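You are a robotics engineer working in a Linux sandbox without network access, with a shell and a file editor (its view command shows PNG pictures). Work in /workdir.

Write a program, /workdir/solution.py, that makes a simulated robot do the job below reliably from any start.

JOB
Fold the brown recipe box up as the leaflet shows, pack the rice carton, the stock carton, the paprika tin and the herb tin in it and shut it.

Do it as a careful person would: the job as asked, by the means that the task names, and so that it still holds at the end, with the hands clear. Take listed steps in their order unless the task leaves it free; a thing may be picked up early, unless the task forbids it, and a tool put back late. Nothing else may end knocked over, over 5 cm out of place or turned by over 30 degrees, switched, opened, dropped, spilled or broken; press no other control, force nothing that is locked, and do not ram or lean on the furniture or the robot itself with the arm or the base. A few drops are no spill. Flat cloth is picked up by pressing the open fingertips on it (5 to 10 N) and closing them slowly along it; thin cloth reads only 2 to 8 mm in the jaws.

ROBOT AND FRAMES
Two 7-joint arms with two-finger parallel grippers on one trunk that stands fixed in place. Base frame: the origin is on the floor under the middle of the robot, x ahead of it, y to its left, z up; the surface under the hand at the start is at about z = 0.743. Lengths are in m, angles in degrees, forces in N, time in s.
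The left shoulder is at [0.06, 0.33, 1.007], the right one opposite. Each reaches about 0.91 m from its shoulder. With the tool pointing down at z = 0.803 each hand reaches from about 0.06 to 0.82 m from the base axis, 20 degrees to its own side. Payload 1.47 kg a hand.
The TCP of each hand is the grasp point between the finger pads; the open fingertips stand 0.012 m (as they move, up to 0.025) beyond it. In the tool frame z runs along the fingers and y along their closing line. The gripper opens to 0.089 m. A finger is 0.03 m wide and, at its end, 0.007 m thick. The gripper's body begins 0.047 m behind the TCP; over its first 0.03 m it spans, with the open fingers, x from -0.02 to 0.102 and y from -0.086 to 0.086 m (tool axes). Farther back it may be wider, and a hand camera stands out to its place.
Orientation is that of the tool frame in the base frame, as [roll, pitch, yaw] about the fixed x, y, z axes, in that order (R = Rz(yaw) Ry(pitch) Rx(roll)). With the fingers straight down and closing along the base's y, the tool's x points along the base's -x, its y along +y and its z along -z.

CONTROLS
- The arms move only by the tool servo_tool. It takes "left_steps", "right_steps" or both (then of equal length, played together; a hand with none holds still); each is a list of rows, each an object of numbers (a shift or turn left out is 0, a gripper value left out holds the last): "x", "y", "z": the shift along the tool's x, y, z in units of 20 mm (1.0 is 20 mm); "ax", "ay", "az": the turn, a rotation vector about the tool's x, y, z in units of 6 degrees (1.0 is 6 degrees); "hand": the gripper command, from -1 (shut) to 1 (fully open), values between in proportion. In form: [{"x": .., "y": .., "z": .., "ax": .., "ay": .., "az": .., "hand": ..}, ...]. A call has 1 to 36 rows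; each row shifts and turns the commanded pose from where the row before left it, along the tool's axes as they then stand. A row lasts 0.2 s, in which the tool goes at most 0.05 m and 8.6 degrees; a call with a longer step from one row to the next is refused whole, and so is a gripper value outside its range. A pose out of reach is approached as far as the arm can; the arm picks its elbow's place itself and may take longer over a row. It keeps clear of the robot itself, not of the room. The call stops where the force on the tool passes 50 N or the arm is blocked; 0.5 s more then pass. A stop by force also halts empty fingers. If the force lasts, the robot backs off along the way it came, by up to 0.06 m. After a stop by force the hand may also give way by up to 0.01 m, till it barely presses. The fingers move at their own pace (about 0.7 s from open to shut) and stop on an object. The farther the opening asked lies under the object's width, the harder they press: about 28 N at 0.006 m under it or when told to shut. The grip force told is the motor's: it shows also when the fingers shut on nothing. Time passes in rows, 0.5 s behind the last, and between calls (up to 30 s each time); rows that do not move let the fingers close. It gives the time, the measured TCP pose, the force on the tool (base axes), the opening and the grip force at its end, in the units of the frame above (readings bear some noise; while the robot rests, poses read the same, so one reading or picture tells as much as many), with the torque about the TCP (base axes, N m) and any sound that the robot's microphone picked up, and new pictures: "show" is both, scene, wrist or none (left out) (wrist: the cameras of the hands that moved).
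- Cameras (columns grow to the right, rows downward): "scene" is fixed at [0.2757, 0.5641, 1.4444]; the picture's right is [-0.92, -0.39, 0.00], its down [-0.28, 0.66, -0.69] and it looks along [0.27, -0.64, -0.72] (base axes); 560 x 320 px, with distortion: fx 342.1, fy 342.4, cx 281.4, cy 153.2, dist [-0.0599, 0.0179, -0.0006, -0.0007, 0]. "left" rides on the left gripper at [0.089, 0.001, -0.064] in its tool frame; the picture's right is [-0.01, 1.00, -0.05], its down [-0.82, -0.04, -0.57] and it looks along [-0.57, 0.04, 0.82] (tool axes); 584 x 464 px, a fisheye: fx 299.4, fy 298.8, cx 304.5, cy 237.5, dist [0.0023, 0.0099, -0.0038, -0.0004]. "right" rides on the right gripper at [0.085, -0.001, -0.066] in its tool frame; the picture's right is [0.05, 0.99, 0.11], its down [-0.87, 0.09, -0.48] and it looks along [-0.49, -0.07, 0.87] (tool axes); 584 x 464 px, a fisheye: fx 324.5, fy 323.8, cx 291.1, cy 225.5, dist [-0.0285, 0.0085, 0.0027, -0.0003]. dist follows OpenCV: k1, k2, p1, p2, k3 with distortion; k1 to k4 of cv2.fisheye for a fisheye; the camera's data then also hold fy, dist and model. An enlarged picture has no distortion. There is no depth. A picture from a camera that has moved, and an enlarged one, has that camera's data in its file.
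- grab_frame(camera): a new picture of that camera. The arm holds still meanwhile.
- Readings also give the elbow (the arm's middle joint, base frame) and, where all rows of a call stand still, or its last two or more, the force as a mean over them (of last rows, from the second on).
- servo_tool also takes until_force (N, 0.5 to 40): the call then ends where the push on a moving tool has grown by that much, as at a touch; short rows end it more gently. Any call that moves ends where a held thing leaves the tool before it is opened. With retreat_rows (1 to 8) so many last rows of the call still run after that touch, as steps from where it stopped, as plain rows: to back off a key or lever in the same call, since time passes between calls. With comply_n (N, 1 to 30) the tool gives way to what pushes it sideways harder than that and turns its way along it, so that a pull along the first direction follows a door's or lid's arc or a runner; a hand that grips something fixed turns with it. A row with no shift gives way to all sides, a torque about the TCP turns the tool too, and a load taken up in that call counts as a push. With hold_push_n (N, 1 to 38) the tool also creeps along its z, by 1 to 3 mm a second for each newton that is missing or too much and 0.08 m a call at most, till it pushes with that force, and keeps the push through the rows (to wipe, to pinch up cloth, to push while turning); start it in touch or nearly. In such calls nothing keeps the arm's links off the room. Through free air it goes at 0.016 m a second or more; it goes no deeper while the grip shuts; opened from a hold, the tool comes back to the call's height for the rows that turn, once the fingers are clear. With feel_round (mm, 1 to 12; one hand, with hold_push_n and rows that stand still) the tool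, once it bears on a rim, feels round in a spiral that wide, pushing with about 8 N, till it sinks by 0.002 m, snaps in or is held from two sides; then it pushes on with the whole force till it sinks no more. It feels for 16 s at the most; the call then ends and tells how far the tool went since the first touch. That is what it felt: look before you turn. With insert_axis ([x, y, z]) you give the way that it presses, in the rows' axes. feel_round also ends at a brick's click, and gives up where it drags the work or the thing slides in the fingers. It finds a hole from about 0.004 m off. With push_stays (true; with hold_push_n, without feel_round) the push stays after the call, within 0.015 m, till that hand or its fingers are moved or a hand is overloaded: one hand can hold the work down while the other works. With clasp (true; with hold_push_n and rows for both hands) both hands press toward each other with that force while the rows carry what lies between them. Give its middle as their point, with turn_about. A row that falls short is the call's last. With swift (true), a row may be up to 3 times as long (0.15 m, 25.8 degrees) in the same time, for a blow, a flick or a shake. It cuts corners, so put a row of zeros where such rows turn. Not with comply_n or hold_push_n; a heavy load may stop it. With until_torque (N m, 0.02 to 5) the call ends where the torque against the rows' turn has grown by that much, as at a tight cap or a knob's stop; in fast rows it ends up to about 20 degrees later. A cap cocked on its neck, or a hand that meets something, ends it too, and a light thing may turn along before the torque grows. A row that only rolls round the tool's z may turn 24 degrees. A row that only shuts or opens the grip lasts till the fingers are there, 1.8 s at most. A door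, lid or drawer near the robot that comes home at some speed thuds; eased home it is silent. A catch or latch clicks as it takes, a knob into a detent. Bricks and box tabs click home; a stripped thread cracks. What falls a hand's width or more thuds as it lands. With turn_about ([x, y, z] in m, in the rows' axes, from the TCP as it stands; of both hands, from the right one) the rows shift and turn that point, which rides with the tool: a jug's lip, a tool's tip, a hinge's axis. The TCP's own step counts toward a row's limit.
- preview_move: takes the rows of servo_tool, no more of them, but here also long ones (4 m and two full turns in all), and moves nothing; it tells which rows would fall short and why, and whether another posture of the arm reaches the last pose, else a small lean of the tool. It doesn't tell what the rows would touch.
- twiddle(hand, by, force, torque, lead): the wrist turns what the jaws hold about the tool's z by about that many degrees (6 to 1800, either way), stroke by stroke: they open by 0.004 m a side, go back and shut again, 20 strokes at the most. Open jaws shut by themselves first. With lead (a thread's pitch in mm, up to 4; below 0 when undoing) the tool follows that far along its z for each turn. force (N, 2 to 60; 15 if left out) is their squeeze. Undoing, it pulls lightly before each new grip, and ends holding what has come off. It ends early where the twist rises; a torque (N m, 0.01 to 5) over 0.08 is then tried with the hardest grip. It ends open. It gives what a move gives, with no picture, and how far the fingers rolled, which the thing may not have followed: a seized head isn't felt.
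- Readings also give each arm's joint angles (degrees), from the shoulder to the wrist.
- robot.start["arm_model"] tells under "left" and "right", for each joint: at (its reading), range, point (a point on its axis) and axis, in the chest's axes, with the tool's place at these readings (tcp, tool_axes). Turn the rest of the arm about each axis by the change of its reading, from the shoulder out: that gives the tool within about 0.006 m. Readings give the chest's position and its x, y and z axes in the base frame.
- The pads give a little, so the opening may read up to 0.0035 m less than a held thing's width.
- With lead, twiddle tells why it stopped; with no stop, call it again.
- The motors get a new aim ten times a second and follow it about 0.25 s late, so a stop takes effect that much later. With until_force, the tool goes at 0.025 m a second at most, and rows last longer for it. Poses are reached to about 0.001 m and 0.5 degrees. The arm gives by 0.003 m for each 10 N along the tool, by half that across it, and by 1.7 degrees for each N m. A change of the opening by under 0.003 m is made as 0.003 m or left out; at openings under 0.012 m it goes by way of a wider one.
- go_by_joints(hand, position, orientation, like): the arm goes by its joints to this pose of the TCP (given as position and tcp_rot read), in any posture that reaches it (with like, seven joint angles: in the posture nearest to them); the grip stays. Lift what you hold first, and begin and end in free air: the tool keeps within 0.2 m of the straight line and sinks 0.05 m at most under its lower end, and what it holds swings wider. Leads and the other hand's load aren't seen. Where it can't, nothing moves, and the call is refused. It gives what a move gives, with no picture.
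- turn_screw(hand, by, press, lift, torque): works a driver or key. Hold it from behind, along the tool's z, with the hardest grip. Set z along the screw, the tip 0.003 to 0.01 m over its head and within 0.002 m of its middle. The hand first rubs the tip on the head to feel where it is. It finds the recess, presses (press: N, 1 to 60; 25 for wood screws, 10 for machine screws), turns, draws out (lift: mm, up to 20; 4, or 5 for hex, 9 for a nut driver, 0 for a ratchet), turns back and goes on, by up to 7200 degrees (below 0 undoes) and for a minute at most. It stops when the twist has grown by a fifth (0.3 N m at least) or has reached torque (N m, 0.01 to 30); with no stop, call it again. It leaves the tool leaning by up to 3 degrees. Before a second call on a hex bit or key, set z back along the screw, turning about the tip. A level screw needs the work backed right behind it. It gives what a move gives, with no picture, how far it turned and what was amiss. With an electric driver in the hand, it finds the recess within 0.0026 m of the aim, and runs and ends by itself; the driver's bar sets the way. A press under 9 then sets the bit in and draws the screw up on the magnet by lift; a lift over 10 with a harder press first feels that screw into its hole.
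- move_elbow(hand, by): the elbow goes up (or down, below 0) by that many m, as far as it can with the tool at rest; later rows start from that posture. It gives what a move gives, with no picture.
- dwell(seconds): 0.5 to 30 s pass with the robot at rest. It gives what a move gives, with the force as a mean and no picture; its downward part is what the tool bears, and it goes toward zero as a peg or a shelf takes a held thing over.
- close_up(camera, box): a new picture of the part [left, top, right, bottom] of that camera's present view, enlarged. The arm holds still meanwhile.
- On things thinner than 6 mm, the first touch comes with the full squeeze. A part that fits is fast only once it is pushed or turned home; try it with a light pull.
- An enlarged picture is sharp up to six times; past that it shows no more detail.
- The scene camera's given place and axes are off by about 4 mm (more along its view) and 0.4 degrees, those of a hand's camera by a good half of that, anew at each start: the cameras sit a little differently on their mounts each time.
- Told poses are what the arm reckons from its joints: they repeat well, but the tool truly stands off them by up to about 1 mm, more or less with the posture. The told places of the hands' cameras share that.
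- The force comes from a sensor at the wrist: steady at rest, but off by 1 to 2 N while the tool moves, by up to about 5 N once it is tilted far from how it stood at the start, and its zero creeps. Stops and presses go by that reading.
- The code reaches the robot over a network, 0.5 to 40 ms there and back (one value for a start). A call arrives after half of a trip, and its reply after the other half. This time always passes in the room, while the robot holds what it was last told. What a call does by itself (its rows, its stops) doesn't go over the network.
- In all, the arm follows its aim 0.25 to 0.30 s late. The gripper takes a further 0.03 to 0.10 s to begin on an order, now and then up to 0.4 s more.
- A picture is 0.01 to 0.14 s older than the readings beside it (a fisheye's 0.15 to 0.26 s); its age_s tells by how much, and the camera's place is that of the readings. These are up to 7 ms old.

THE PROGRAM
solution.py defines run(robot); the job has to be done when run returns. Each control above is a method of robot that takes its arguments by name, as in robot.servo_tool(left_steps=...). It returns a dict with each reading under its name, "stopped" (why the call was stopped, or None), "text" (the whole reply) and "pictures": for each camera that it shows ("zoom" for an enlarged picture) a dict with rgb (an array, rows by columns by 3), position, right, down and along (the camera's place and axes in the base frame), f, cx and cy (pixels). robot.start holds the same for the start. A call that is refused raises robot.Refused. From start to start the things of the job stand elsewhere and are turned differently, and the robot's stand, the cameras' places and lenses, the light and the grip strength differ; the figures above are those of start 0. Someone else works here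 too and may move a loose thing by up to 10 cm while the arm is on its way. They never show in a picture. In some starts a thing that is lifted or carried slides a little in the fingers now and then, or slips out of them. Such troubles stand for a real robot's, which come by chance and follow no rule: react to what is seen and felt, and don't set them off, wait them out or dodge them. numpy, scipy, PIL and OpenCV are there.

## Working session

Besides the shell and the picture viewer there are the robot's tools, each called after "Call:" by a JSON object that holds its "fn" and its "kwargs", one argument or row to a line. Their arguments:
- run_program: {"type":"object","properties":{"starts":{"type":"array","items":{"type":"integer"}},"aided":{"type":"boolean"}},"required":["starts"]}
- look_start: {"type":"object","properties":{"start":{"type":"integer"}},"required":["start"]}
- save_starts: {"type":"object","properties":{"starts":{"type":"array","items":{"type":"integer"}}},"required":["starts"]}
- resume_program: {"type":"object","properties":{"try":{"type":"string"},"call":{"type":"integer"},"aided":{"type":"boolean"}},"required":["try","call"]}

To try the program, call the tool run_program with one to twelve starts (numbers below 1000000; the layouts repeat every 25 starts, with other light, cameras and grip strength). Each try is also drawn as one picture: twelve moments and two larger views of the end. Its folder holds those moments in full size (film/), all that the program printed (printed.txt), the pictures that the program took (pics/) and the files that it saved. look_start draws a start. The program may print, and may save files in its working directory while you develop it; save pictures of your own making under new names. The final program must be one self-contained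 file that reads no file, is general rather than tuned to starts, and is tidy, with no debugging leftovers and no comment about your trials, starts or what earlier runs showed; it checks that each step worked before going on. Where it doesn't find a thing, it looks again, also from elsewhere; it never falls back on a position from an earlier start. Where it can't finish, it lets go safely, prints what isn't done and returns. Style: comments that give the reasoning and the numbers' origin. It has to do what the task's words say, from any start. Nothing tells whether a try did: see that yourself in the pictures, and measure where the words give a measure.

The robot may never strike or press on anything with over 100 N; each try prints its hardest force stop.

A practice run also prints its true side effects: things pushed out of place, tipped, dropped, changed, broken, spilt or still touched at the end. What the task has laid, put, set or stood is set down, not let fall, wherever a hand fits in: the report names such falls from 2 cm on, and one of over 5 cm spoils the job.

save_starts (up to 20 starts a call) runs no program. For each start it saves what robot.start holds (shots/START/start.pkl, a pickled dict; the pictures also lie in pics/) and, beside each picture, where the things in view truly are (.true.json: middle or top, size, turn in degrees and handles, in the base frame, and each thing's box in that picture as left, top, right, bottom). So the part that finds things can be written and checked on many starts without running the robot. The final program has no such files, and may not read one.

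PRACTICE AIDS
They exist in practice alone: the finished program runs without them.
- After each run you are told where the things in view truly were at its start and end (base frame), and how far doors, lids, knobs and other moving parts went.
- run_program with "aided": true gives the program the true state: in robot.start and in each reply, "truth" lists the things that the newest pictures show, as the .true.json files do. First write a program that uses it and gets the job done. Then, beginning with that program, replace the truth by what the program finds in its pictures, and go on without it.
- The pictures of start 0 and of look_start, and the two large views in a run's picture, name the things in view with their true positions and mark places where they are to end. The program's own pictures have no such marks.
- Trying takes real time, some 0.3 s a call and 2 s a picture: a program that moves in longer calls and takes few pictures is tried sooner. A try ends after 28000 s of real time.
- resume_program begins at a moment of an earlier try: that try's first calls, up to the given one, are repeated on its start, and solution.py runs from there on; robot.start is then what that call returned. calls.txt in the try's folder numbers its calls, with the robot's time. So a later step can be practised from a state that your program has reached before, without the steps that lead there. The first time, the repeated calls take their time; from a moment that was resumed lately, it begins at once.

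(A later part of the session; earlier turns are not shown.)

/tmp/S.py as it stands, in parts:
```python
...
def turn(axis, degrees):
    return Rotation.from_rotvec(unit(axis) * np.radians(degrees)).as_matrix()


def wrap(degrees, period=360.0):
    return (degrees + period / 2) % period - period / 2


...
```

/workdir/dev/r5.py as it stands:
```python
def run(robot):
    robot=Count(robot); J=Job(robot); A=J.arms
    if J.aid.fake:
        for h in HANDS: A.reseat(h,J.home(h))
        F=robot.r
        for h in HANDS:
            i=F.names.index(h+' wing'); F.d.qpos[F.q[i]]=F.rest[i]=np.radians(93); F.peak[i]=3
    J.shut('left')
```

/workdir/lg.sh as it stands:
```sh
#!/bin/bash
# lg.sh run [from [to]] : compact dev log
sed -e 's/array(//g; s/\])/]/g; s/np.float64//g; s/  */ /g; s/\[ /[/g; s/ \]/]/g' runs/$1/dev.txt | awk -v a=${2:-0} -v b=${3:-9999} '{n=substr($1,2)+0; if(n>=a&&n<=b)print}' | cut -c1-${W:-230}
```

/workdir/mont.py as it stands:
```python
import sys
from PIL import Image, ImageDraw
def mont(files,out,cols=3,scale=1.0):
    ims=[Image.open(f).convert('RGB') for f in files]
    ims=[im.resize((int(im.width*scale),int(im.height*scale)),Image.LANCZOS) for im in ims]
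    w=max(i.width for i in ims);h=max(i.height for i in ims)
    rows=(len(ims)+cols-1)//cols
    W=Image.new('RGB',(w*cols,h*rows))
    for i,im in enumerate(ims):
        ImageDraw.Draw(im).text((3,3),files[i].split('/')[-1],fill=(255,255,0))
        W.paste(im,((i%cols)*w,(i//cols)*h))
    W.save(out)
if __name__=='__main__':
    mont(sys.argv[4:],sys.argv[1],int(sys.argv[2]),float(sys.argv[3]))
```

```bash
cd /workdir && for s in 108 112 119; do echo == $s; n=$(grep '> shut_lid' runs/048_start$s/dev.txt | sed 's/\[\([0-9]*\) .*/\1/'); ./lg.sh 048_start$s $n 999; python lp.py 048_start$s $((n+4)) 999; done
```

```text
== 108
[342 684s] > shut_lid
[346 691s] fit 2 0.77 at [514.1 24.5] -1.0 err ([1.1, 0.5], -0.0, 0) li=86(+4) llw=93 lo=90(+0) lt=94(-4) rfe=90(+0) ri=87(+3) rlw=91 ro=90(+0) rt=93(-3)
[378 768s] fit 2 0.73 at [518.5 24.2] -2.5 err ([-0.5, 1.2], 0.5, 0) llw=92 lo=90(+0) lt=94(-4) lid=54(+36) rfe=90(+0) ri=87(+3) rlw=91 ro=90(+0) rt=92(-2) tuck=56(+34)
[379 768s] end {'tuck': 56, 'right lid wing': 91, 'left lid wing': 92, 'right top': 92, 'left top': 94, 'right front ear': 90, 'right outer': 90, 'lid': 54, 'right inner': 87, 'left outer': 90, 'front': 89, 'back': 91}
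[215.8 133.7  57.4] [513.5  24.5 743.5] -1.2
347 699s 36r |L -148.5 -39.2 220.2 w0.0 g17 F -0.4 -0.2 0.2 |R 209.8 0.3 91.9 w11.9 g0 F 0.1 0.2 -0.1  
348 700s 3r |L -149.2 -36.1 222.9 w0.0 g18 F -0.4 -0.2 -0.4 |R 209.9 0.3 91.9 w11.9 g0 F 0.2 -0.1 -0.1  
349 701s 1r |L -149.7 -35.9 221.8 w0.0 g18 F -0.2 -0.4 -0.3 |R 209.9 0.3 91.9 w11.9 g0 F -0.0 0.1 -0.1  
350 703s 6r |L -149.6 -35.9 221.9 w0.0 g18 F -0.2 -0.4 -0.5 |R 110.6 0.4 61.2 w11.9 g0 F 0.1 0.3 -0.2  
351 703s 1r |L -149.6 -35.9 221.9 w0.0 g18 F -0.3 -0.5 -0.4 |R 110.6 0.6 55.9 w11.9 g0 F 0.2 0.2 0.1  
352 704s 1r |L -149.6 -36.1 222.0 w0.0 g17 F -0.2 -0.4 -0.4 |R 109.8 0.7 54.4 w12.9 g2 F 0.9 -2.8 8.4  
353 705s 1r |L -149.6 -36.1 222.0 w0.0 g18 F -0.3 -0.4 -0.4 |R 109.8 0.7 54.2 w13.3 g4 F 2.4 -4.1 11.2  
354 709s 19r |L -0.4 -27.3 182.6 w0.0 g22 F -0.1 1.2 0.5 |R 109.7 1.1 54.2 w13.3 g4 F 0.9 -2.8 11.0  
355 712s 11r |L -0.5 -94.3 72.4 w0.0 g22 F -0.3 0.8 0.9 |R 109.7 1.1 54.2 w13.3 g4 F 0.7 -2.7 11.0  
356 714s 5r |L -0.7 -94.4 72.1 w0.0 g22 F -0.4 0.5 0.5 |R 0.2 73.2 69.1 w0.0 g23 F 0.3 -0.1 0.1  
357 714s 1r |L -0.5 -94.5 72.3 w0.0 g22 F -0.6 0.3 0.5 |R -0.2 73.0 64.3 w0.0 g22 F 0.2 0.1 0.7  
358 715s 1r |L -0.4 -94.6 72.3 w0.0 g22 F -0.3 0.4 0.4 |R -0.5 73.3 63.1 w0.0 g23 F 1.9 -2.5 7.7  
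359 716s 1r |L -0.4 -94.7 72.3 w0.0 g22 F -0.2 0.6 0.4 |R -0.5 73.5 62.7 w0.0 g22 F 3.1 -3.8 11.5  
360 719s 15r |L -0.1 -118.1 19.7 w0.0 g21 F -0.6 -3.9 1.6 |R -0.7 75.3 63.0 w0.0 g23 F 0.9 -0.4 9.7  
361 723s 17r |L -0.5 -73.7 62.0 w0.0 g22 F -0.9 -4.5 -1.0 |R 0.4 80.1 69.9 w0.0 g23 F 0.6 4.1 12.1  
362 726s 12r |L -0.7 -73.1 62.2 w0.0 g22 F -0.4 -3.5 0.0 |R 0.9 25.1 88.7 w0.0 g22 F 0.4 3.5 4.0  
363 728s 7r |L 0.2 -96.3 64.2 w0.0 g18 F -0.3 0.2 -0.3 |R 0.8 25.2 86.9 w0.0 g22 F 3.4 1.9 23.4  
364 729s 3r |L 0.3 -96.9 64.5 w0.0 g18 F -0.5 0.1 -0.2 |R 1.2 29.1 85.8 w0.0 g22 F 5.6 1.6 40.0  
365 730s 1r |L 0.3 -96.7 64.4 w0.0 g18 F -0.5 -0.0 -0.3 |R 1.1 28.7 86.0 w0.0 g22 F 3.2 5.0 30.7  
366 731s 1r |L 0.3 -96.6 64.3 w0.0 g18 F -0.4 0.1 -0.4 |R 0.9 26.7 86.4 w0.0 g22 F 1.7 5.6 21.4  
367 732s 1r |L 0.2 -96.6 64.3 w0.0 g18 F -0.3 0.1 -0.3 |R 0.9 26.0 86.6 w0.0 g22 F 0.3 5.8 17.8  
368 732s 1r |L 0.2 -96.5 64.3 w0.0 g18 F -0.5 0.2 -0.3 |R 0.9 25.7 86.6 w0.0 g23 F 1.1 5.8 16.1  
369 740s 36r |L 0.2 -96.5 64.2 w0.0 g17 F -0.4 -0.0 -0.2 |R 0.8 25.0 86.9 w0.0 g23 F 1.1 4.6 15.1  
370 748s 36r |L 0.2 -96.4 64.2 w0.0 g17 F -0.3 0.1 -0.2 |R -0.0 17.9 76.4 w0.0 g23 F -0.8 0.6 1.6  
371 756s 36r |L 0.2 -96.4 64.2 w0.0 g18 F -0.4 0.2 -0.3 |R -0.0 17.8 76.4 w0.0 g22 F -0.6 0.4 1.5  
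372 757s 2r |L 0.2 -96.4 64.2 w0.0 g18 F -0.4 0.3 -0.3 |R -0.0 17.8 76.4 w0.0 g22 F -0.6 0.7 1.5  
373 759s 7r |L 0.2 -96.5 64.4 w0.0 g18 F -0.5 0.1 0.2 |R 0.6 17.8 96.4 w0.0 g23 F 0.1 0.2 0.1  
374 766s 36r |L -115.3 -89.8 167.9 w0.0 g18 F -0.3 -0.0 -0.3 |R 122.9 -88.9 169.8 w0.0 g23 F -0.2 -0.0 -0.1  
375 768s 3r |L -121.8 -88.9 171.4 w0.0 g17 F -0.4 -0.0 -0.3 |R 122.9 -89.0 169.8 w0.0 g23 F -0.2 -0.1 0.2  
376 768s 1r |L -122.2 -90.6 169.7 w0.0 g17 F -0.3 -0.0 -0.3 |R 122.9 -88.9 169.8 w0.0 g23 F -0.4 -0.1 0.3  
== 112
[372 722s] > shut_lid
[375 729s] fit 2 0.92 at [491. 27.4] -5.7 err ([0. , 0.4], 0.3, 0) lfe=90(+0) li=86(+4) llw=93 lo=90(+0) lt=93(-3) rfe=90(+0) ri=87(+3) rlw=93 ro=90(+0) rt=93(-3)
[402 803s] fit 2 0.91 at [504.2 26.2] -6.3 err ([0.2, 0.2], -0.3, 0) lfe=90(+0) llw=93 lt=93(-3) lid=56(+34) rfe=90(+0) ri=87(+3) rlw=93 ro=90(+0) rt=92(-2) tuck=46(+44)
[403 803s] end {'tuck': 46, 'right lid wing': 93, 'left lid wing': 93, 'right top': 92, 'left top': 93, 'right front ear': 90, 'left front ear': 90, 'lid': 56, 'right outer': 90, 'right inner': 87, 'left outer': 90, 'front': 91, '
[218.1 146.7  56.7] [490.9  27.  738. ] -6.1
376 737s 36r |L -148.1 -31.5 230.0 w0.0 g17 F 0.6 -0.0 -0.3 |R 210.0 2.5 90.2 w12.0 g0 F 2.0 0.3 0.2  
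377 738s 3r |L -150.0 -27.8 233.2 w0.0 g17 F 0.6 0.7 -0.5 |R 209.9 2.5 90.2 w12.0 g0 F 2.3 0.0 0.2  
378 740s 6r |L -150.2 -27.7 233.2 w0.0 g17 F 0.7 0.4 -0.8 |R 110.5 1.5 60.2 w12.0 g0 F 2.0 0.3 0.3  
379 740s 1r |L -150.2 -27.7 233.2 w0.0 g17 F 0.6 0.5 -0.5 |R 110.4 1.5 55.1 w12.0 g0 F 2.4 0.2 0.4  
380 741s 1r |L -150.1 -28.0 233.3 w0.0 g17 F 0.5 0.3 -0.7 |R 110.0 1.6 54.0 w13.1 g2 F 4.2 -3.3 10.3  
381 746s 19r |L 0.6 -29.3 191.9 w0.0 g17 F 0.3 1.1 -0.1 |R 109.8 1.7 54.0 w13.1 g3 F 3.9 -3.0 10.5  
382 748s 11r |L 0.8 -100.7 72.3 w0.0 g17 F 0.7 0.8 0.3 |R 109.8 1.7 54.0 w13.1 g3 F 3.6 -2.8 10.6  
383 750s 6r |L 0.8 -100.4 72.6 w0.0 g17 F 0.5 -0.1 0.2 |R -2.1 79.8 68.9 w0.0 g18 F 2.0 -0.1 0.5  
384 751s 1r |L 0.8 -100.4 72.5 w0.0 g17 F 0.6 0.3 0.0 |R -1.9 80.0 64.0 w0.0 g19 F 2.2 -0.2 1.7  
385 752s 1r |L 0.9 -100.5 72.6 w0.0 g17 F 0.5 0.4 -0.2 |R -1.9 79.7 63.2 w0.0 g19 F 4.8 -2.6 9.3  
386 753s 1r |L 0.9 -100.6 72.6 w0.0 g18 F 0.6 0.3 0.1 |R -2.0 79.7 62.9 w0.0 g18 F 5.4 -3.0 11.0  
387 756s 15r |L 3.2 -120.7 25.6 w0.0 g16 F 0.6 -3.8 9.4 |R -2.0 79.6 62.8 w0.0 g19 F 5.0 -2.9 10.6  
388 760s 17r |L 0.6 -81.2 61.9 w0.0 g17 F -0.6 -4.4 -0.7 |R -1.4 85.3 68.1 w0.0 g18 F 2.6 3.7 10.2  
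389 763s 12r |L 0.5 -79.5 62.2 w0.0 g17 F 0.0 -3.2 -1.2 |R -0.4 29.7 85.1 w0.0 g18 F 2.4 2.0 2.2  
390 765s 7r |L 1.3 -103.3 63.5 w0.0 g17 F 0.4 0.2 -0.5 |R -0.8 25.1 70.4 w0.0 g19 F 2.0 0.8 1.4  
391 766s 3r |L 1.3 -103.3 63.7 w0.0 g17 F 0.6 -0.0 -0.5 |R -0.7 24.7 65.8 w0.0 g18 F 5.7 -3.9 14.2  
392 774s 36r |L 1.3 -103.3 63.7 w0.0 g18 F 0.8 0.1 -0.4 |R -0.8 24.8 65.6 w0.0 g18 F 5.6 -3.7 13.9  
393 782s 36r |L 1.3 -103.2 63.7 w0.0 g17 F 0.7 0.1 -0.4 |R -0.9 24.9 65.5 w0.0 g19 F 5.4 -3.1 13.2  
394 790s 36r |L 1.3 -103.2 63.7 w0.0 g17 F 0.5 0.2 -0.2 |R -1.0 25.0 65.4 w0.0 g19 F 5.2 -3.5 13.2  
395 791s 2r |L 1.3 -103.2 63.7 w0.0 g16 F 0.4 0.0 -0.4 |R -1.0 25.0 65.4 w0.0 g19 F 5.3 -3.2 13.2  
396 793s 7r |L 1.3 -103.0 63.8 w0.0 g17 F 0.5 -0.0 0.1 |R -0.3 24.5 79.3 w0.0 g19 F 2.0 0.3 0.1  
397 800s 36r |L -115.2 -91.4 168.5 w0.0 g17 F 0.6 -0.0 -0.6 |R 122.8 -87.8 169.2 w0.0 g19 F 0.4 -0.3 0.2  
398 802s 3r |L -121.8 -90.7 171.9 w0.0 g17 F 0.8 -0.0 -0.5 |R 122.8 -87.9 169.2 w0.0 g18 F 0.7 -0.0 0.2  
399 802s 1r |L -121.7 -90.7 169.7 w0.0 g18 F 0.4 -0.1 -0.4 |R 122.7 -87.8 169.2 w0.0 g19 F 0.7 -0.1 0.3  
400 803s 1r |L -121.6 -90.7 169.9 w0.0 g18 F 0.3 -0.2 -0.2 |R 122.5 -89.3 170.0 w0.0 g18 F 0.5 -0.1 0.3  
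== 119
[349 695s] > shut_lid
[353 702s] fit 2 0.98 at [507.9 -26.8] 0.5 err ([0.9, 0.2], -0.5, 0) lfe=90(+0) li=87(+3) llw=95 lo=90(+0) lt=93(-3) rfe=90(+0) ri=86(+4) rlw=95 ro=90(+0) rt=93(-3)
[381 780s] fit 2 0.91 at [507.5 -28.3] 1.6 err ([0.5, -0.3], -0.4, 0) lfe=90(+0) li=87(+3) llw=95 lo=90(+0) lt=93(-3) rfe=90(+0) rlw=95 ro=90(+0) rt=93(-3) tuck=98(-8)
[382 780s] end {'left top': 93, 'right top': 93, 'left lid wing': 95, 'right lid wing': 95, 'left front ear': 90, 'right front ear': 90, 'tuck': 98, 'left outer': 90, 'left inner': 87, 'right outer': 90, 'lid': 80, 'front': 90, 'b
[198.1 134.4  67.4] [507.2 -25.9 745.8] 0.2
354 710s 36r |L -200.2 -0.0 101.5 w12.1 g0 F -1.4 0.0 -0.7 |R 149.6 -36.7 237.3 w0.0 g22 F 0.6 1.0 -0.5  
355 711s 3r |L -200.2 -0.0 101.4 w12.1 g0 F -1.5 0.0 -0.6 |R 150.8 -33.2 240.9 w0.0 g22 F 0.3 1.3 -0.6  
356 713s 6r |L -100.6 -0.2 71.1 w12.1 g0 F -1.5 -0.1 -0.2 |R 150.8 -33.2 241.0 w0.0 g22 F 0.3 1.4 -0.8  
357 715s 1r |L -100.7 0.1 66.1 w12.1 g0 F -1.7 -0.1 -0.7 |R 151.2 -34.2 241.0 w0.0 g22 F 0.4 1.6 -0.6  
358 716s 1r |L -100.1 0.1 64.0 w12.9 g2 F -2.8 -2.5 6.4 |R 151.2 -34.4 241.2 w0.0 g22 F 0.4 1.4 -0.6  
359 716s 1r |L -100.1 0.2 63.7 w13.3 g3 F -4.1 -4.6 11.1 |R 151.2 -34.5 241.2 w0.0 g22 F 0.3 1.5 -0.6  
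360 721s 19r |L -99.8 0.6 63.6 w13.3 g3 F -3.2 -3.1 10.4 |R 1.2 -34.3 199.6 w0.0 g22 F 0.4 1.3 0.3  
361 724s 11r |L -99.8 0.6 63.6 w13.3 g3 F -3.3 -3.4 10.8 |R 1.4 -102.2 83.0 w0.0 g22 F 0.3 0.3 0.2  
362 726s 5r |L 0.1 74.4 80.2 w0.0 g23 F -1.7 0.1 -0.8 |R 1.3 -103.3 81.9 w0.0 g22 F 0.7 1.0 0.3  
363 728s 1r |L 0.2 74.2 74.8 w0.0 g22 F -2.0 -0.3 -0.6 |R 1.3 -103.5 82.0 w0.0 g22 F 0.4 0.6 0.4  
364 729s 1r |L 0.2 74.5 72.9 w0.0 g22 F -3.6 -2.8 6.4 |R 1.3 -103.5 82.0 w0.0 g23 F 0.3 0.8 0.3  
365 729s 1r |L 0.1 74.8 72.6 w0.0 g23 F -4.1 -3.1 8.9 |R 1.3 -103.5 82.1 w0.0 g22 F 0.3 0.9 0.1  
366 730s 1r |L 0.1 75.3 72.3 w0.0 g23 F -4.6 -3.9 10.5 |R 1.2 -103.6 82.1 w0.0 g22 F 0.3 1.0 0.1  
367 734s 16r |L 0.5 76.9 72.2 w0.0 g23 F -2.9 -0.7 9.2 |R 1.3 -124.1 23.0 w0.0 g22 F 0.9 -1.9 0.4  
368 738s 18r |L -0.5 80.2 80.2 w0.0 g22 F -2.3 3.5 12.1 |R 1.1 -74.3 71.6 w0.0 g22 F 0.4 -2.8 -0.9  
369 741s 12r |L 0.3 23.9 98.9 w0.0 g23 F -1.4 1.9 2.5 |R 1.5 -72.0 72.9 w0.0 g22 F 0.3 -1.9 -1.7  
370 743s 7r |L -0.0 19.9 84.0 w0.0 g22 F -0.4 0.4 2.4 |R 1.1 -97.0 73.6 w0.0 g22 F 0.4 0.6 -0.7  
371 744s 3r |L 0.2 22.1 82.3 w0.0 g22 F -4.8 -2.1 19.0 |R 1.0 -96.9 73.9 w0.0 g22 F 0.5 0.7 -0.8  
372 745s 1r |L 0.2 22.2 82.3 w0.0 g22 F -3.8 -0.4 15.7 |R 1.1 -96.9 73.8 w0.0 g22 F 0.5 0.6 -0.8  
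373 752s 36r |L 0.3 22.2 82.3 w0.0 g23 F -3.7 -0.3 15.5 |R 1.1 -96.9 73.8 w0.0 g22 F 0.5 0.6 -0.9  
374 760s 36r |L 0.3 22.2 82.3 w0.0 g23 F -4.2 -0.1 15.6 |R 1.1 -96.8 73.8 w0.0 g22 F 0.4 0.6 -0.9  
375 768s 36r |L 0.3 22.2 82.3 w0.0 g22 F -3.5 -0.1 15.7 |R 1.1 -96.9 73.8 w0.0 g22 F 0.5 0.5 -0.9  
376 769s 2r |L 0.3 22.2 82.3 w0.0 g22 F -3.6 -0.4 15.5 |R 1.1 -96.9 73.8 w0.0 g22 F 0.5 0.5 -0.8  
377 771s 7r |L 0.3 18.5 92.6 w0.0 g22 F -1.8 -0.3 -0.8 |R 1.1 -96.6 73.7 w0.0 g22 F 0.6 0.5 -1.0  
378 779s 36r |L -120.8 -89.0 170.8 w0.0 g22 F 0.1 -0.6 0.0 |R 119.5 -89.5 169.2 w0.0 g22 F 0.4 0.2 -0.6  
379 780s 2r |L -120.8 -89.0 170.8 w0.0 g22 F -0.0 -0.7 -0.1 |R 122.8 -89.1 170.8 w0.0 g22 F 0.6 0.4 -0.4  
```

```bash
cd /workdir; ls dev
```

```text
aid.py
k1.py
k2.py
r1.py
r2.py
r3.py
r4.py
r5.py
s1.py
s2.py
w.py
x1.py
x2.py
x3.py
```

```bash
cd /workdir && cat dev/x3.py | tail -70; ls runs | grep 043; ls runs/043*/ runs/043*/pics runs/048_start119/film; cat runs/043*/printed.txt | cut -c1-220 | tail -40
```

```text
WALL=86.5
class Job(Job):
    def wing(s,hand,top=172):
        A,B=s.arms,s.find(); L,W,H=B.size; other=OTHER[hand]
        fwd=B.way(hand,0,-1,0); out=B.way(hand,1,0,0); v=W/2+H*cos(WALL)
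        crease=B.at(hand,L/2-0.0112,v,H+0.6*W)
        def at(a,shut=False):
            q=crease+0.042*(out*cos(a)+fwd*sin(a))+CARD/2*(out*sin(a)-fwd*cos(a))-fwd*FINGER_END*np.interp(a,(50,90),(1,0))
            g=0.0 if shut else (q-crease)@fwd+CARD/2+np.interp(a,(100,125),(0.012,0.0))
            p=B.pose(hand,q-fwd*g/2,(78,0),90,g)
            return p.moved(-p.axes[:,0]*FINGER_WIDTH/2)
        pinch=B.pose(other,B.at(hand,0.02,v,H+W+0.9*H-0.028),(25,0),90,0.0)
        over=pinch.moved(-fwd*0.008).opened(0.05)
        s.go({hand:at(-35,True).moved(out*0.04),other:over},H+W+H+0.025)
        A.move(other,over.opened(0.012),pinch); A.press(other,-UP,14,0.012,0.007); s.say(other,'down')
        A.move(hand,at(-35,True)); a0=-35
        for a in (45,85):
            A.move(hand,*[at(b,True) for b in sweep(a0,a,10)]); a0=a; s.say(hand,str(a)); s.look(str(a),crease,0.12)
        A.move(hand,at(85),step=0.005)
        for a in (top,):
            A.move(hand,*[at(b) for b in sweep(a0,a,8)]); A.wait(0.6); a0=a; s.say(hand,str(a)); s.look(str(a),crease,0.12)
        A.move(hand,*[at(b) for b in sweep(top,60,10)],at(60).moved(out*0.06))
        A.press(other,-UP,1,0.012,0.008); A.move(other,pinch.opened(0.012),over); A.shift(other,UP*0.06); A.shift(other,-out*0.22)
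        s.look('wing',crease,0.12)
    def shut(s,hand):
        A,B=s.arms,s.find(); L,W,H=B.size; other=OTHER[hand]; P=B.origin+UP*0.07
        lid=W-0.003; tuck=0.9*H; fwd=-B.axes[:,1]
        def spot(f,z): return B.at(hand,0,W/2-f,CARD/2+H+z)
        def finger(f,z): return B.pose(hand,spot(f+FINGER_WIDTH/2,z),(0,0),0)
        def flat(rise):
            r=lid+tuck-0.018
            return finger(r*cos(rise)-FINGER_WIDTH*np.interp(rise,(0,25),(0.5,1)),r*sin(rise)+CARD/2)
        def holder(f,z):
            p=B.pose(other,spot(f-FINGER_WIDTH/2,z),(45,0),180); return p.backed(-UP)
        hold=B.pose(other,B.at(other,L/2+0.002,0,H+0.004),(45,0),180,0.012)
        s.go({other:hold.moved(B.way(other,0.1,0,0.03))},0.1); A.move(other,hold); A.tare(other); A.press(other,-UP,12,0.015,0.006); s.say(other,'hold')
        s.go({hand:flat(101).moved(B.way(hand,0.15,0,0))},0.22)
        A.move(hand,flat(101),*[flat(a) for a in sweep(101,48,5)]); s.say(hand,'48'); s.look('48',P,0.14)
        if np.linalg.norm(A.force(hand))>3.2: raise Trouble('wing jam')
        A.move(hand,*[flat(a) for a in sweep(48,4,4)])
        A.move(other,hold.moved(UP*0.02),holder(0.009,0.02),holder(0.009,0.006)); A.tare(other); A.press(other,-UP,12,0.015,0.006); s.say(other,'hinge'); s.look('flat',P,0.14)
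        down=A.aim[other]; f=lid+0.7*tuck
        A.move(hand,finger(f+0.005,0.002),finger(f,-0.74*tuck),step=0.005); s.say(hand,'past'); s.say(other); s.look('past',P,0.12)
        A.play({hand:[finger(lid+0.47*tuck,-0.42*tuck),finger(W+0.016,0.005),finger(W-0.011,0.005)],other:[down.moved(UP*z) for z in (0.0015,0.0035,0.004)]},step=0.005); s.say(hand,'over'); s.say(other); s.look('over',P,0.12)
        on=lambda rise:holder(0.065*cos(rise),0.065*sin(rise)-0.001)
        A.move(other,on(28),on(21),step=0.006); s.say(hand,'in'); s.say(other); s.look('in',P,0.12)
        A.play({hand:[finger(W+0.015,0.005)],other:[on(8)]},step=0.004); s.say(hand,'off'); s.say(other); s.look('off',P,0.12)
        A.move(other,on(-2),step=0.004); s.say(other,'home'); s.look('home',P,0.12)
        A.press(other,-UP,15,0.01,0.004); s.say(other,'home'); s.look('home',P,0.12); A.wait(20); s.say(other,'home')
        for i in range(5): A.shift(other,UP*0.003); s.say(other,'up')
        s.look('shut',P,0.12); print(A.heard)
        s.go({h:s.home(h).moved(vec(0,-SIDE[h]*0.1,0)) for h in HANDS},0.12); s.look('shut',P,0.12); A.wait(20); s.look('shut',P,0.12)
043_start24
runs/043_start24/:
calls.txt
film
film.png
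log.pkl
pics
printed.txt
solution.py

runs/043_start24/pics:
327_zoom.json
327_zoom.png
328_scene.json
328_scene.png
329_scene.json
329_scene.png
337_zoom.json
337_zoom.png
343_zoom.json
343_zoom.png
345_zoom.json
345_zoom.png
348_zoom.json
348_zoom.png
350_zoom.json
350_zoom.png
352_zoom.json
352_zoom.png
354_zoom.json
354_zoom.png
356_zoom.json
356_zoom.png
366_zoom.json
366_zoom.png
368_zoom.json
368_zoom.png
372_zoom.json
372_zoom.png

runs/048_start119/film:
00_0s.png
01_27s.png
02_67s.png
03_89s.png
04_120s.png
05_182s.png
06_235s.png
07_341s.png
08_425s.png
09_537s.png
10_753s.png
11_780s.png
7 hold r [107.3   0.5  60.6] F [ 0.6 -2.  10.3] w 13.2
9 48 l [ -0.3 -32.5 193.8] F [0.3 1.3 0.3] w 0.0
[10 t=566] 48 tf=3 rlw=96 lid=40 bw=91 fw=89 llw=93 [([0.518, -0.002, 0.74], -85.0, 0)]
15 hinge r [ 2.  75.2 69.5] F [ 1.3 -2.7 10.8] w 0.0
[16 t=573] flat tf=2 bw=91 fw=89 lid=84 rlw=96 [([0.519, -0.003, 0.74], -85.0, 0)]
17 past l [  -0.8 -124.1   20.8] F [-0.4 -3.5  0.8] w 0.0
17  r [ 2.2 76.3 69.3] F [ 0.3 -0.3  9.6] w 0.0
[18 t=577] past tf=41 bw=91 fw=91 lid=87 rlw=96 [([0.52, -0.002, 0.74], -85.0, 0)]
19 over l [  0.2 -76.5  67.6] F [-0.3 -3.8 -1. ] w 0.0
19  r [ 3.1 80.1 76.1] F [ 0.   4.6 11.5] w 0.0
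[20 t=581] over tf=96 fw=91 lid=59 bw=91 rlw=96 llw=93 [([0.529, -0.002, 0.74], -85.0, 0)]
21 in l [ -0.  -75.3  67.7] F [-0.5 -4.2 -2.4] w 0.0
21  r [ 2.7 26.2 96.4] F [1.6 3.6 7.8] w 0.0
[22 t=584] in tf=119 lid=58 fw=91 bw=91 rlw=96 llw=93 [([0.509, -0.004, 0.74], -87.0, 0)]
23 off l [ -0.6 -98.5  68.4] F [-0.1  0.   0. ] w 0.0
23  r [ 1.8 19.2 77.4] F [1.1 0.  2.9] w 0.0
[24 t=586] off lid=81 tf=98 fw=90 bw=91 rlw=96 llw=93 [([0.508, -0.004, 0.74], -87.0, 0)]
25 home r [ 1.5 18.6 68.9] F [ 0.3 -1.1  6.6] w 0.0
[26 t=587] home lid=91 fw=90 tf=88 bw=91 rlw=96 llw=93 [([0.508, -0.004, 0.74], -87.0, 0)]
27 home r [ 1.6 18.9 69. ] F [ 1.7 -4.1 13.5] w 0.0
[28 t=588] home lid=92 fw=90 tf=88 bw=90 rlw=96 llw=93 [([0.508, -0.004, 0.74], -87.0, 0)]
31 home r [ 1.6 19.3 69. ] F [ 1.2 -3.5 13.3] w 0.0
32 up r [ 1.6 19.2 68.9] F [ 2.  -3.  10.4] w 0.0
33 up r [ 1.7 18.9 68.9] F [-0.   1.1  3.6] w 0.0
34 up r [ 1.3 18.9 71. ] F [ 0.3 -0.2  0.1] w 0.0
35 up r [ 1.6 19.4 74.6] F [ 0.4 -0.2  0. ] w 0.0
36 up r [ 1.5 19.2 76.4] F [ 0.4 -0.2  0. ] w 0.0
[37 t=614] shut lid=92 fw=90 tf=88 bw=90 rlw=96 [([0.508, -0.004, 0.74], -87.0, 0)]

[39 t=619] shut rlw=96 llw=93 [([0.508, -0.004, 0.74], -87.0, 0)]
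[43 t=641] shut rlw=96 llw=93 [([0.508, -0.004, 0.74], -87.0, 0)]
```

```bash
cd /workdir && python mont.py /tmp/m.png 4 0.5 runs/043_start24/pics/{343,345,348,350,352,354,356,366}_zoom.png; python - <<E
from PIL import Image
print(Image.open('/tmp/m.png').size, Image.open('runs/048_start119/film/10_753s.png').size)
E
ls runs/048_start108/film runs/048_start112/film; ls runs/048_start119/pics | tail -8
```

```text
(1120, 318) (640, 400)
runs/048_start108/film:
00_0s.png
01_27s.png
02_63s.png
03_89s.png
04_133s.png
05_170s.png
06_247s.png
07_320s.png
08_463s.png
09_574s.png
10_748s.png
11_769s.png

runs/048_start112/film:
00_0s.png
01_42s.png
02_66s.png
03_101s.png
04_143s.png
05_188s.png
06_268s.png
07_340s.png
08_479s.png
09_663s.png
10_737s.png
11_803s.png
399_right.json
399_right.png
428_left.json
428_left.png
429_right.json
429_right.png
430_scene.json
430_scene.png
```

View /tmp/m.png

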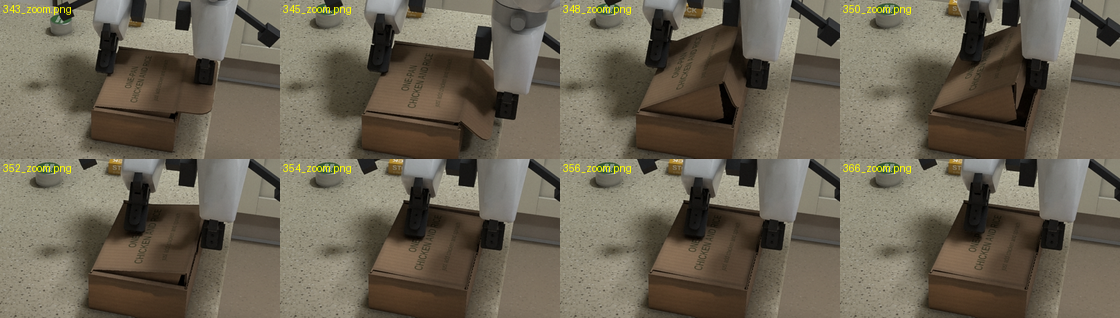

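```bash
cd /workdir && cat > ib.py <<'E'
"""ib.py run [call]: true places of the goods in the true box frame (mm): u range, v range"""
import sys,numpy as np,lp
S=lp.S
def truth(run,n=9999):
    T={}
    for i,k,kw,r in lp.log(run):
        if i<=n and r.get('pictures'):
            for t in r.get('truth') or []: T[t['name']]=dict(t,call=i)
    return T
def show(run,n=9999):
    T=truth(run,n); B=lp.box(run,n); b=T['brown recipe box']; A=S.turn(S.UP,b['yaw'])
    print(run,n,'inner u ±%.1f v ±%.1f H %.1f'%(B.length*500-8.5,B.width*500-1.5,B.height*1000),'call',b['call'])
    for k in ('stock carton','paprika tin','herb tin','rice carton'):
        t=T[k]; p=(np.array(t['centre'])-b['centre'])@A*1000; s=np.array(t['size'])*1000; a=S.wrap(t['yaw']-b['yaw'],180)
        e=s[:2]/2 if 'tin' in k else np.abs(S.turn(S.UP,a)[:2,:2])@s[:2]/2
        print(f"  {k[:7]} u {p[0]-e[0]:.1f}..{p[0]+e[0]:.1f} v {p[1]-e[1]:.1f}..{p[1]+e[1]:.1f} h {s[2]:.0f}",'' if 'tin' in k else f'yaw {a:.0f}',t.get('tilt') or '',t['call'])
if __name__=='__main__': show(sys.argv[1],*map(int,sys.argv[2:]))
E
python ib.py 048_start108 346; python ib.py 048_start112 375; python ib.py 048_start119 353; python ib.py 048_start108; python ib.py 048_start112
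```

```text
Traceback (most recent call last):
  File "/workdir/ib.py", line 17, in <module>
    if __name__=='__main__': show(sys.argv[1],*map(int,sys.argv[2:]))
                             ~~~~^^^^^^^^^^^^^^^^^^^^^^^^^^^^^^^^^^^^
  File "/workdir/ib.py", line 11, in show
    T=truth(run,n); B=lp.box(run,n); b=T['brown recipe box']; A=S.turn(S.UP,b['yaw'])
                                       ~^^^^^^^^^^^^^^^^^^^^
KeyError: 'brown recipe box'
Traceback (most recent call last):
  File "/workdir/ib.py", line 17, in <module>
    if __name__=='__main__': show(sys.argv[1],*map(int,sys.argv[2:]))
                             ~~~~^^^^^^^^^^^^^^^^^^^^^^^^^^^^^^^^^^^^
  File "/workdir/ib.py", line 11, in show
    T=truth(run,n); B=lp.box(run,n); b=T['brown recipe box']; A=S.turn(S.UP,b['yaw'])
                                       ~^^^^^^^^^^^^^^^^^^^^
KeyError: 'brown recipe box'
Traceback (most recent call last):
  File "/workdir/ib.py", line 17, in <module>
    if __name__=='__main__': show(sys.argv[1],*map(int,sys.argv[2:]))
                             ~~~~^^^^^^^^^^^^^^^^^^^^^^^^^^^^^^^^^^^^
  File "/workdir/ib.py", line 11, in show
    T=truth(run,n); B=lp.box(run,n); b=T['brown recipe box']; A=S.turn(S.UP,b['yaw'])
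                                       ~^^^^^^^^^^^^^^^^^^^^
KeyError: 'brown recipe box'
Traceback (most recent call last):
  File "/workdir/ib.py", line 17, in <module>
    if __name__=='__main__': show(sys.argv[1],*map(int,sys.argv[2:]))
                             ~~~~^^^^^^^^^^^^^^^^^^^^^^^^^^^^^^^^^^^^
  File "/workdir/ib.py", line 11, in show
    T=truth(run,n); B=lp.box(run,n); b=T['brown recipe box']; A=S.turn(S.UP,b['yaw'])
                                       ~^^^^^^^^^^^^^^^^^^^^
KeyError: 'brown recipe box'
Traceback (most recent call last):
  File "/workdir/ib.py", line 17, in <module>
    if __name__=='__main__': show(sys.argv[1],*map(int,sys.argv[2:]))
                             ~~~~^^^^^^^^^^^^^^^^^^^^^^^^^^^^^^^^^^^^
  File "/workdir/ib.py", line 11, in show
    T=truth(run,n); B=lp.box(run,n); b=T['brown recipe box']; A=S.turn(S.UP,b['yaw'])
                                       ~^^^^^^^^^^^^^^^^^^^^
KeyError: 'brown recipe box'
```

```bash
cd /workdir && sed -i "s/if i<=n and r.get('pictures'):/if i<=n and k=='grab_frame':/" ib.py && (python ib.py 048_start108 346; python ib.py 048_start112 375; python ib.py 048_start119 353; python ib.py 048_start108; python ib.py 048_start112) 2>&1 | tail -30
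```

```text
048_start108 346 inner u ±99.4 v ±65.4 H 57.4 call 346
  stock c u -82.6..-41.6 v -32.6..38.4 h 25 yaw 0  346
  paprika u -31.1..17.9 v 11.4..60.4 h 31   346
  herb ti u -35.0..14.0 v -54.7..-5.7 h 31   346
  rice ca u 23.4..74.4 v -47.1..54.9 h 28 yaw 0  346
048_start112 375 inner u ±100.5 v ±71.8 H 56.7 call 375
  stock c u 40.1..78.1 v -30.8..35.2 h 28 yaw 0  375
  paprika u -12.6..33.4 v 21.3..67.3 h 27   375
  herb ti u -13.6..32.4 v -64.2..-18.2 h 27   375
  rice ca u -74.3..-22.3 v -51.5..51.5 h 30 yaw 0  375
048_start119 353 inner u ±90.6 v ±65.7 H 67.4 call 353
  stock c u 39.0..77.1 v -31.3..35.3 h 27 yaw -1  353
  paprika u -13.4..36.6 v 11.8..61.8 h 28   353
  herb ti u -11.6..38.4 v -58.2..-8.2 h 28   353
  rice ca u -68.9..-15.1 v -50.7..54.2 h 31 yaw -1  353
048_start108 9999 inner u ±99.4 v ±65.4 H 57.4 call 379
  stock c u -82.7..-39.2 v -38.4..34.0 h 25 yaw -2  379
  paprika u -30.0..19.0 v 4.3..53.3 h 31   378
  herb ti u -34.5..14.5 v -62.1..-13.1 h 31   379
  rice ca u 23.7..74.7 v -53.4..48.6 h 28 yaw 0  379
048_start112 9999 inner u ±100.5 v ±71.8 H 56.7 call 403
  stock c u 40.8..78.8 v -37.8..28.2 h 28 yaw 0  403
  paprika u -11.7..34.3 v 13.4..59.4 h 27   402
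  herb ti u -13.9..32.1 v -71.3..-25.3 h 27   403
  rice ca u -75.4..-19.9 v -58.4..46.4 h 30 yaw -2  403
```

```bash
cd /workdir && grep -n "def look" -A14 dev/x1.py dev/x2.py dev/aid.py dev/r5.py 2>/dev/null | cut -c1-220 | head -40; sed -n 1,140p src/c_vision.py
```

```text
dev/aid.py:30:    def look(s,tag,P,size=0.2):
dev/aid.py-31-        if s.fake: return s.robot.r.report(tag)
dev/aid.py-32-        uv,z=dproject(s.scene,P); r=size*s.scene['f']/z
dev/aid.py-33-        T=s.robot.close_up(camera='scene',box=[int(x) for x in (max(0,uv[0]-r*1.7),max(0,uv[1]-r),min(560,uv[0]+r*1.7),min(320,uv[1]+r))])['truth']
dev/aid.py-34-        sh=lambda n:''.join(w[0] for w in n.split()[3:]) if n!='brown recipe box lid' else 'lid'
dev/aid.py-35-        print(f'[{s.robot.n} t={s.robot.t:.0f}]',tag,' '.join('%s=%.0f'%(sh(t['name']),t['now']) for t in T if 'now' in t and abs(t['now'])>0.5 and not (len(sh(t['name']))==3 and sh(t['name'])[1:] in ('wt',
# ---------------------------------------------------------------- seeing

# A hand camera's stated place is off by about 2 mm (more along its view) and 0.2 degrees.
MOUNT_SPREAD = vec(0.002, 0.002, 0.003, 0.004, 0.004, 0.004)
# The map of the table: 3 mm cells over all that the hands can reach.
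CELL = 0.003
MAP = np.stack(np.meshgrid(np.arange(0.15, 1.0, CELL), np.arange(-0.66, 0.66, CELL), indexing="ij"), -1)


def at_height(xy, z):
    return np.concatenate([xy, np.full((*np.shape(xy)[:-1], 1), z)], -1)


def cells(points):
    """Map cells of base-frame points, as (column, row) for OpenCV."""
    return np.round((np.asarray(points)[..., :2] - MAP[0, 0]) / CELL).astype(np.int32)[..., ::-1]


def footprint(outlines, margin=0.0):
    """The map cells within a margin of these convex outlines."""
    mask = np.zeros(MAP.shape[:2], np.uint8)
    for outline in outlines:
        cv2.fillConvexPoly(mask, cv2.convexHull(np.ascontiguousarray(cells(outline))), 1)
    return ndimage.distance_transform_edt(mask == 0) * CELL <= margin if mask.any() else mask > 0


class Camera:
    """What is learnt of a hand camera: the error of its mount, and the table's colour in it."""

    def __init__(self):
        self.mount, self.white = np.zeros(6), np.ones(3)


class View:
    """One picture of a hand's fisheye camera."""

    def __init__(self, picture, camera):
        self.camera, self.rgb = camera, picture["rgb"].astype(np.float32)
        self.stated = np.array(picture["position"]), np.column_stack([picture[k] for k in ("right", "down", "along")])
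        self.focal, self.centre = vec(picture["f"], picture["fy"]), vec(picture["cx"], picture["cy"])
        self.distortion = np.polynomial.Polynomial([1.0, *picture["dist"]])
        # The fingers and the lens's rim are black, and the gripper's body fills the lowest rows.
        soft = cv2.blur(self.rgb, (3, 3))
        black = (soft.max(2) < 65) & (np.ptp(soft, axis=2) < 12)
        self.valid = ~ndimage.binary_dilation(ndimage.binary_opening(black, iterations=2), iterations=3)
        self.valid[int(0.82 * len(black)):] = False

    def pose(self, mount=None):
        mount = self.camera.mount if mount is None else mount
        position, axes = self.stated
        return position + axes @ mount[:3], axes @ cv2.Rodrigues(mount[3:])[0]

    def project(self, points, mount=None):
        position, axes = self.pose(mount)
        local = (points - position) @ axes
        radius = np.linalg.norm(local[..., :2], axis=-1, keepdims=True) + 1e-12
        angle = np.minimum(np.arctan2(radius, local[..., 2:]), 1.5)
        return self.centre + self.focal * local[..., :2] / radius * angle * self.distortion(angle ** 2)

    def rays(self, pixels):
        flat = (pixels - self.centre) / self.focal
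        radius = angle = np.linalg.norm(flat, axis=-1, keepdims=True) + 1e-12
        for _ in range(5):
            angle = np.minimum(radius / self.distortion(np.minimum(angle, 1.5) ** 2), 1.5)
        return np.concatenate([flat / radius * np.sin(angle), np.cos(angle)], -1) @ self.pose()[1].T

    def sample(self, image, pixels):
        """The image at these pixels; NaN where the picture shows nothing of the room."""
        image = image.astype(np.float32)
        image[~self.valid] = np.nan
        return cv2.remap(image, pixels.astype(np.float32), None, cv2.INTER_LINEAR, borderValue=[np.nan] * 3)

    def from_above(self, image, z):
        return self.sample(image, self.project(at_height(MAP, z)))

    @property
    def colour(self):
        """Log colour against the table's: differences of its channels are free of shade and cast."""
        return np.log((self.rgb + 4) / (self.camera.white + 4))


def warmth(colour):
    """Red over blue: 0 on the table, 0.2 and more on brown card."""
    return colour[..., 0] - colour[..., 2]


def fuse(layers):
    """The median of several views' maps. What lies off the table's plane differs and drops out."""
    layers = np.sort(layers, axis=0)
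    seen = np.isfinite(layers).sum(0, keepdims=True)
    return sum(np.take_along_axis(layers, np.maximum(i, 0), 0)[0] for i in ((seen - 1) // 2, seen // 2)) / 2


def balance(views, z):
    """The table is the brightest large surface before the robot; its colour serves as white."""
    before = (np.abs(MAP[..., 0] - 0.6) < 0.2) & (np.abs(MAP[..., 1]) < 0.38)
    for camera in {view.camera for view in views}:
        bright = []
        for view in (view for view in views if view.camera is camera):
            rgb = view.from_above(view.rgb, z)[before]
            low, high = np.nanpercentile(rgb[:, 1], (72, 92))
            bright.append(np.median(rgb[(rgb[:, 1] >= low) & (rgb[:, 1] <= high)], axis=0))
        camera.white = np.mean(bright, axis=0)


def hits(panels, eye, rays):
    """How far each ray goes before it meets the card; the panels are convex slabs."""
    first = np.full(len(rays), np.inf)
    for outline, normal in panels.values():
        sides = unit(np.cross(np.roll(outline, -1, 0) - outline, normal))
        planes = np.vstack([sides, normal, -normal])
        face = (outline[0] - eye) @ normal
        room = np.r_[np.sum((outline - eye) * sides, 1), CARD / 2 + face, CARD / 2 - face]
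        slope = rays @ planes.T + 1e-12
        enter = np.where(slope < 0, room / slope, 0).max(1)
        leave = np.where(slope > 0, room / slope, np.inf).min(1)
        first = np.where(enter < leave, np.minimum(first, enter), first)
    return first


def card_edges(box):
    """Both ends of every edge of both faces of every panel."""
    return np.concatenate([np.stack([outline, np.roll(outline, -1, 0)], 1) + side * normal
                           for outline, normal in box.panels().values() for side in (-CARD / 2, CARD / 2)])


class Outline:
    """Points on the box's expected silhouette in a view, each paired with the place within
    reach where the picture turns from card to table."""

    def __init__(self, view, box, reach):
        self.view, eye, panels, edges = view, view.pose()[0], box.panels(), card_edges(box)
        counts = np.ceil(np.linalg.norm(edges[:, 1] - edges[:, 0], axis=1) / 0.006).astype(int)
        edge = np.tile(np.repeat(np.arange(len(edges)), counts), 2)
        share = np.tile(np.concatenate([(np.arange(n) + 0.5) / n for n in counts]), 2)[:, None]
        along = edges[edge, 1] - edges[edge, 0]
        points = edges[edge, 0] + share * along
        pixels = view.project(points)
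        normals = unit(view.project(points + 0.01 * along) - pixels + 1e-9)[:, ::-1] * (1, -1)
        normals[len(edge) // 2:] *= -1
```

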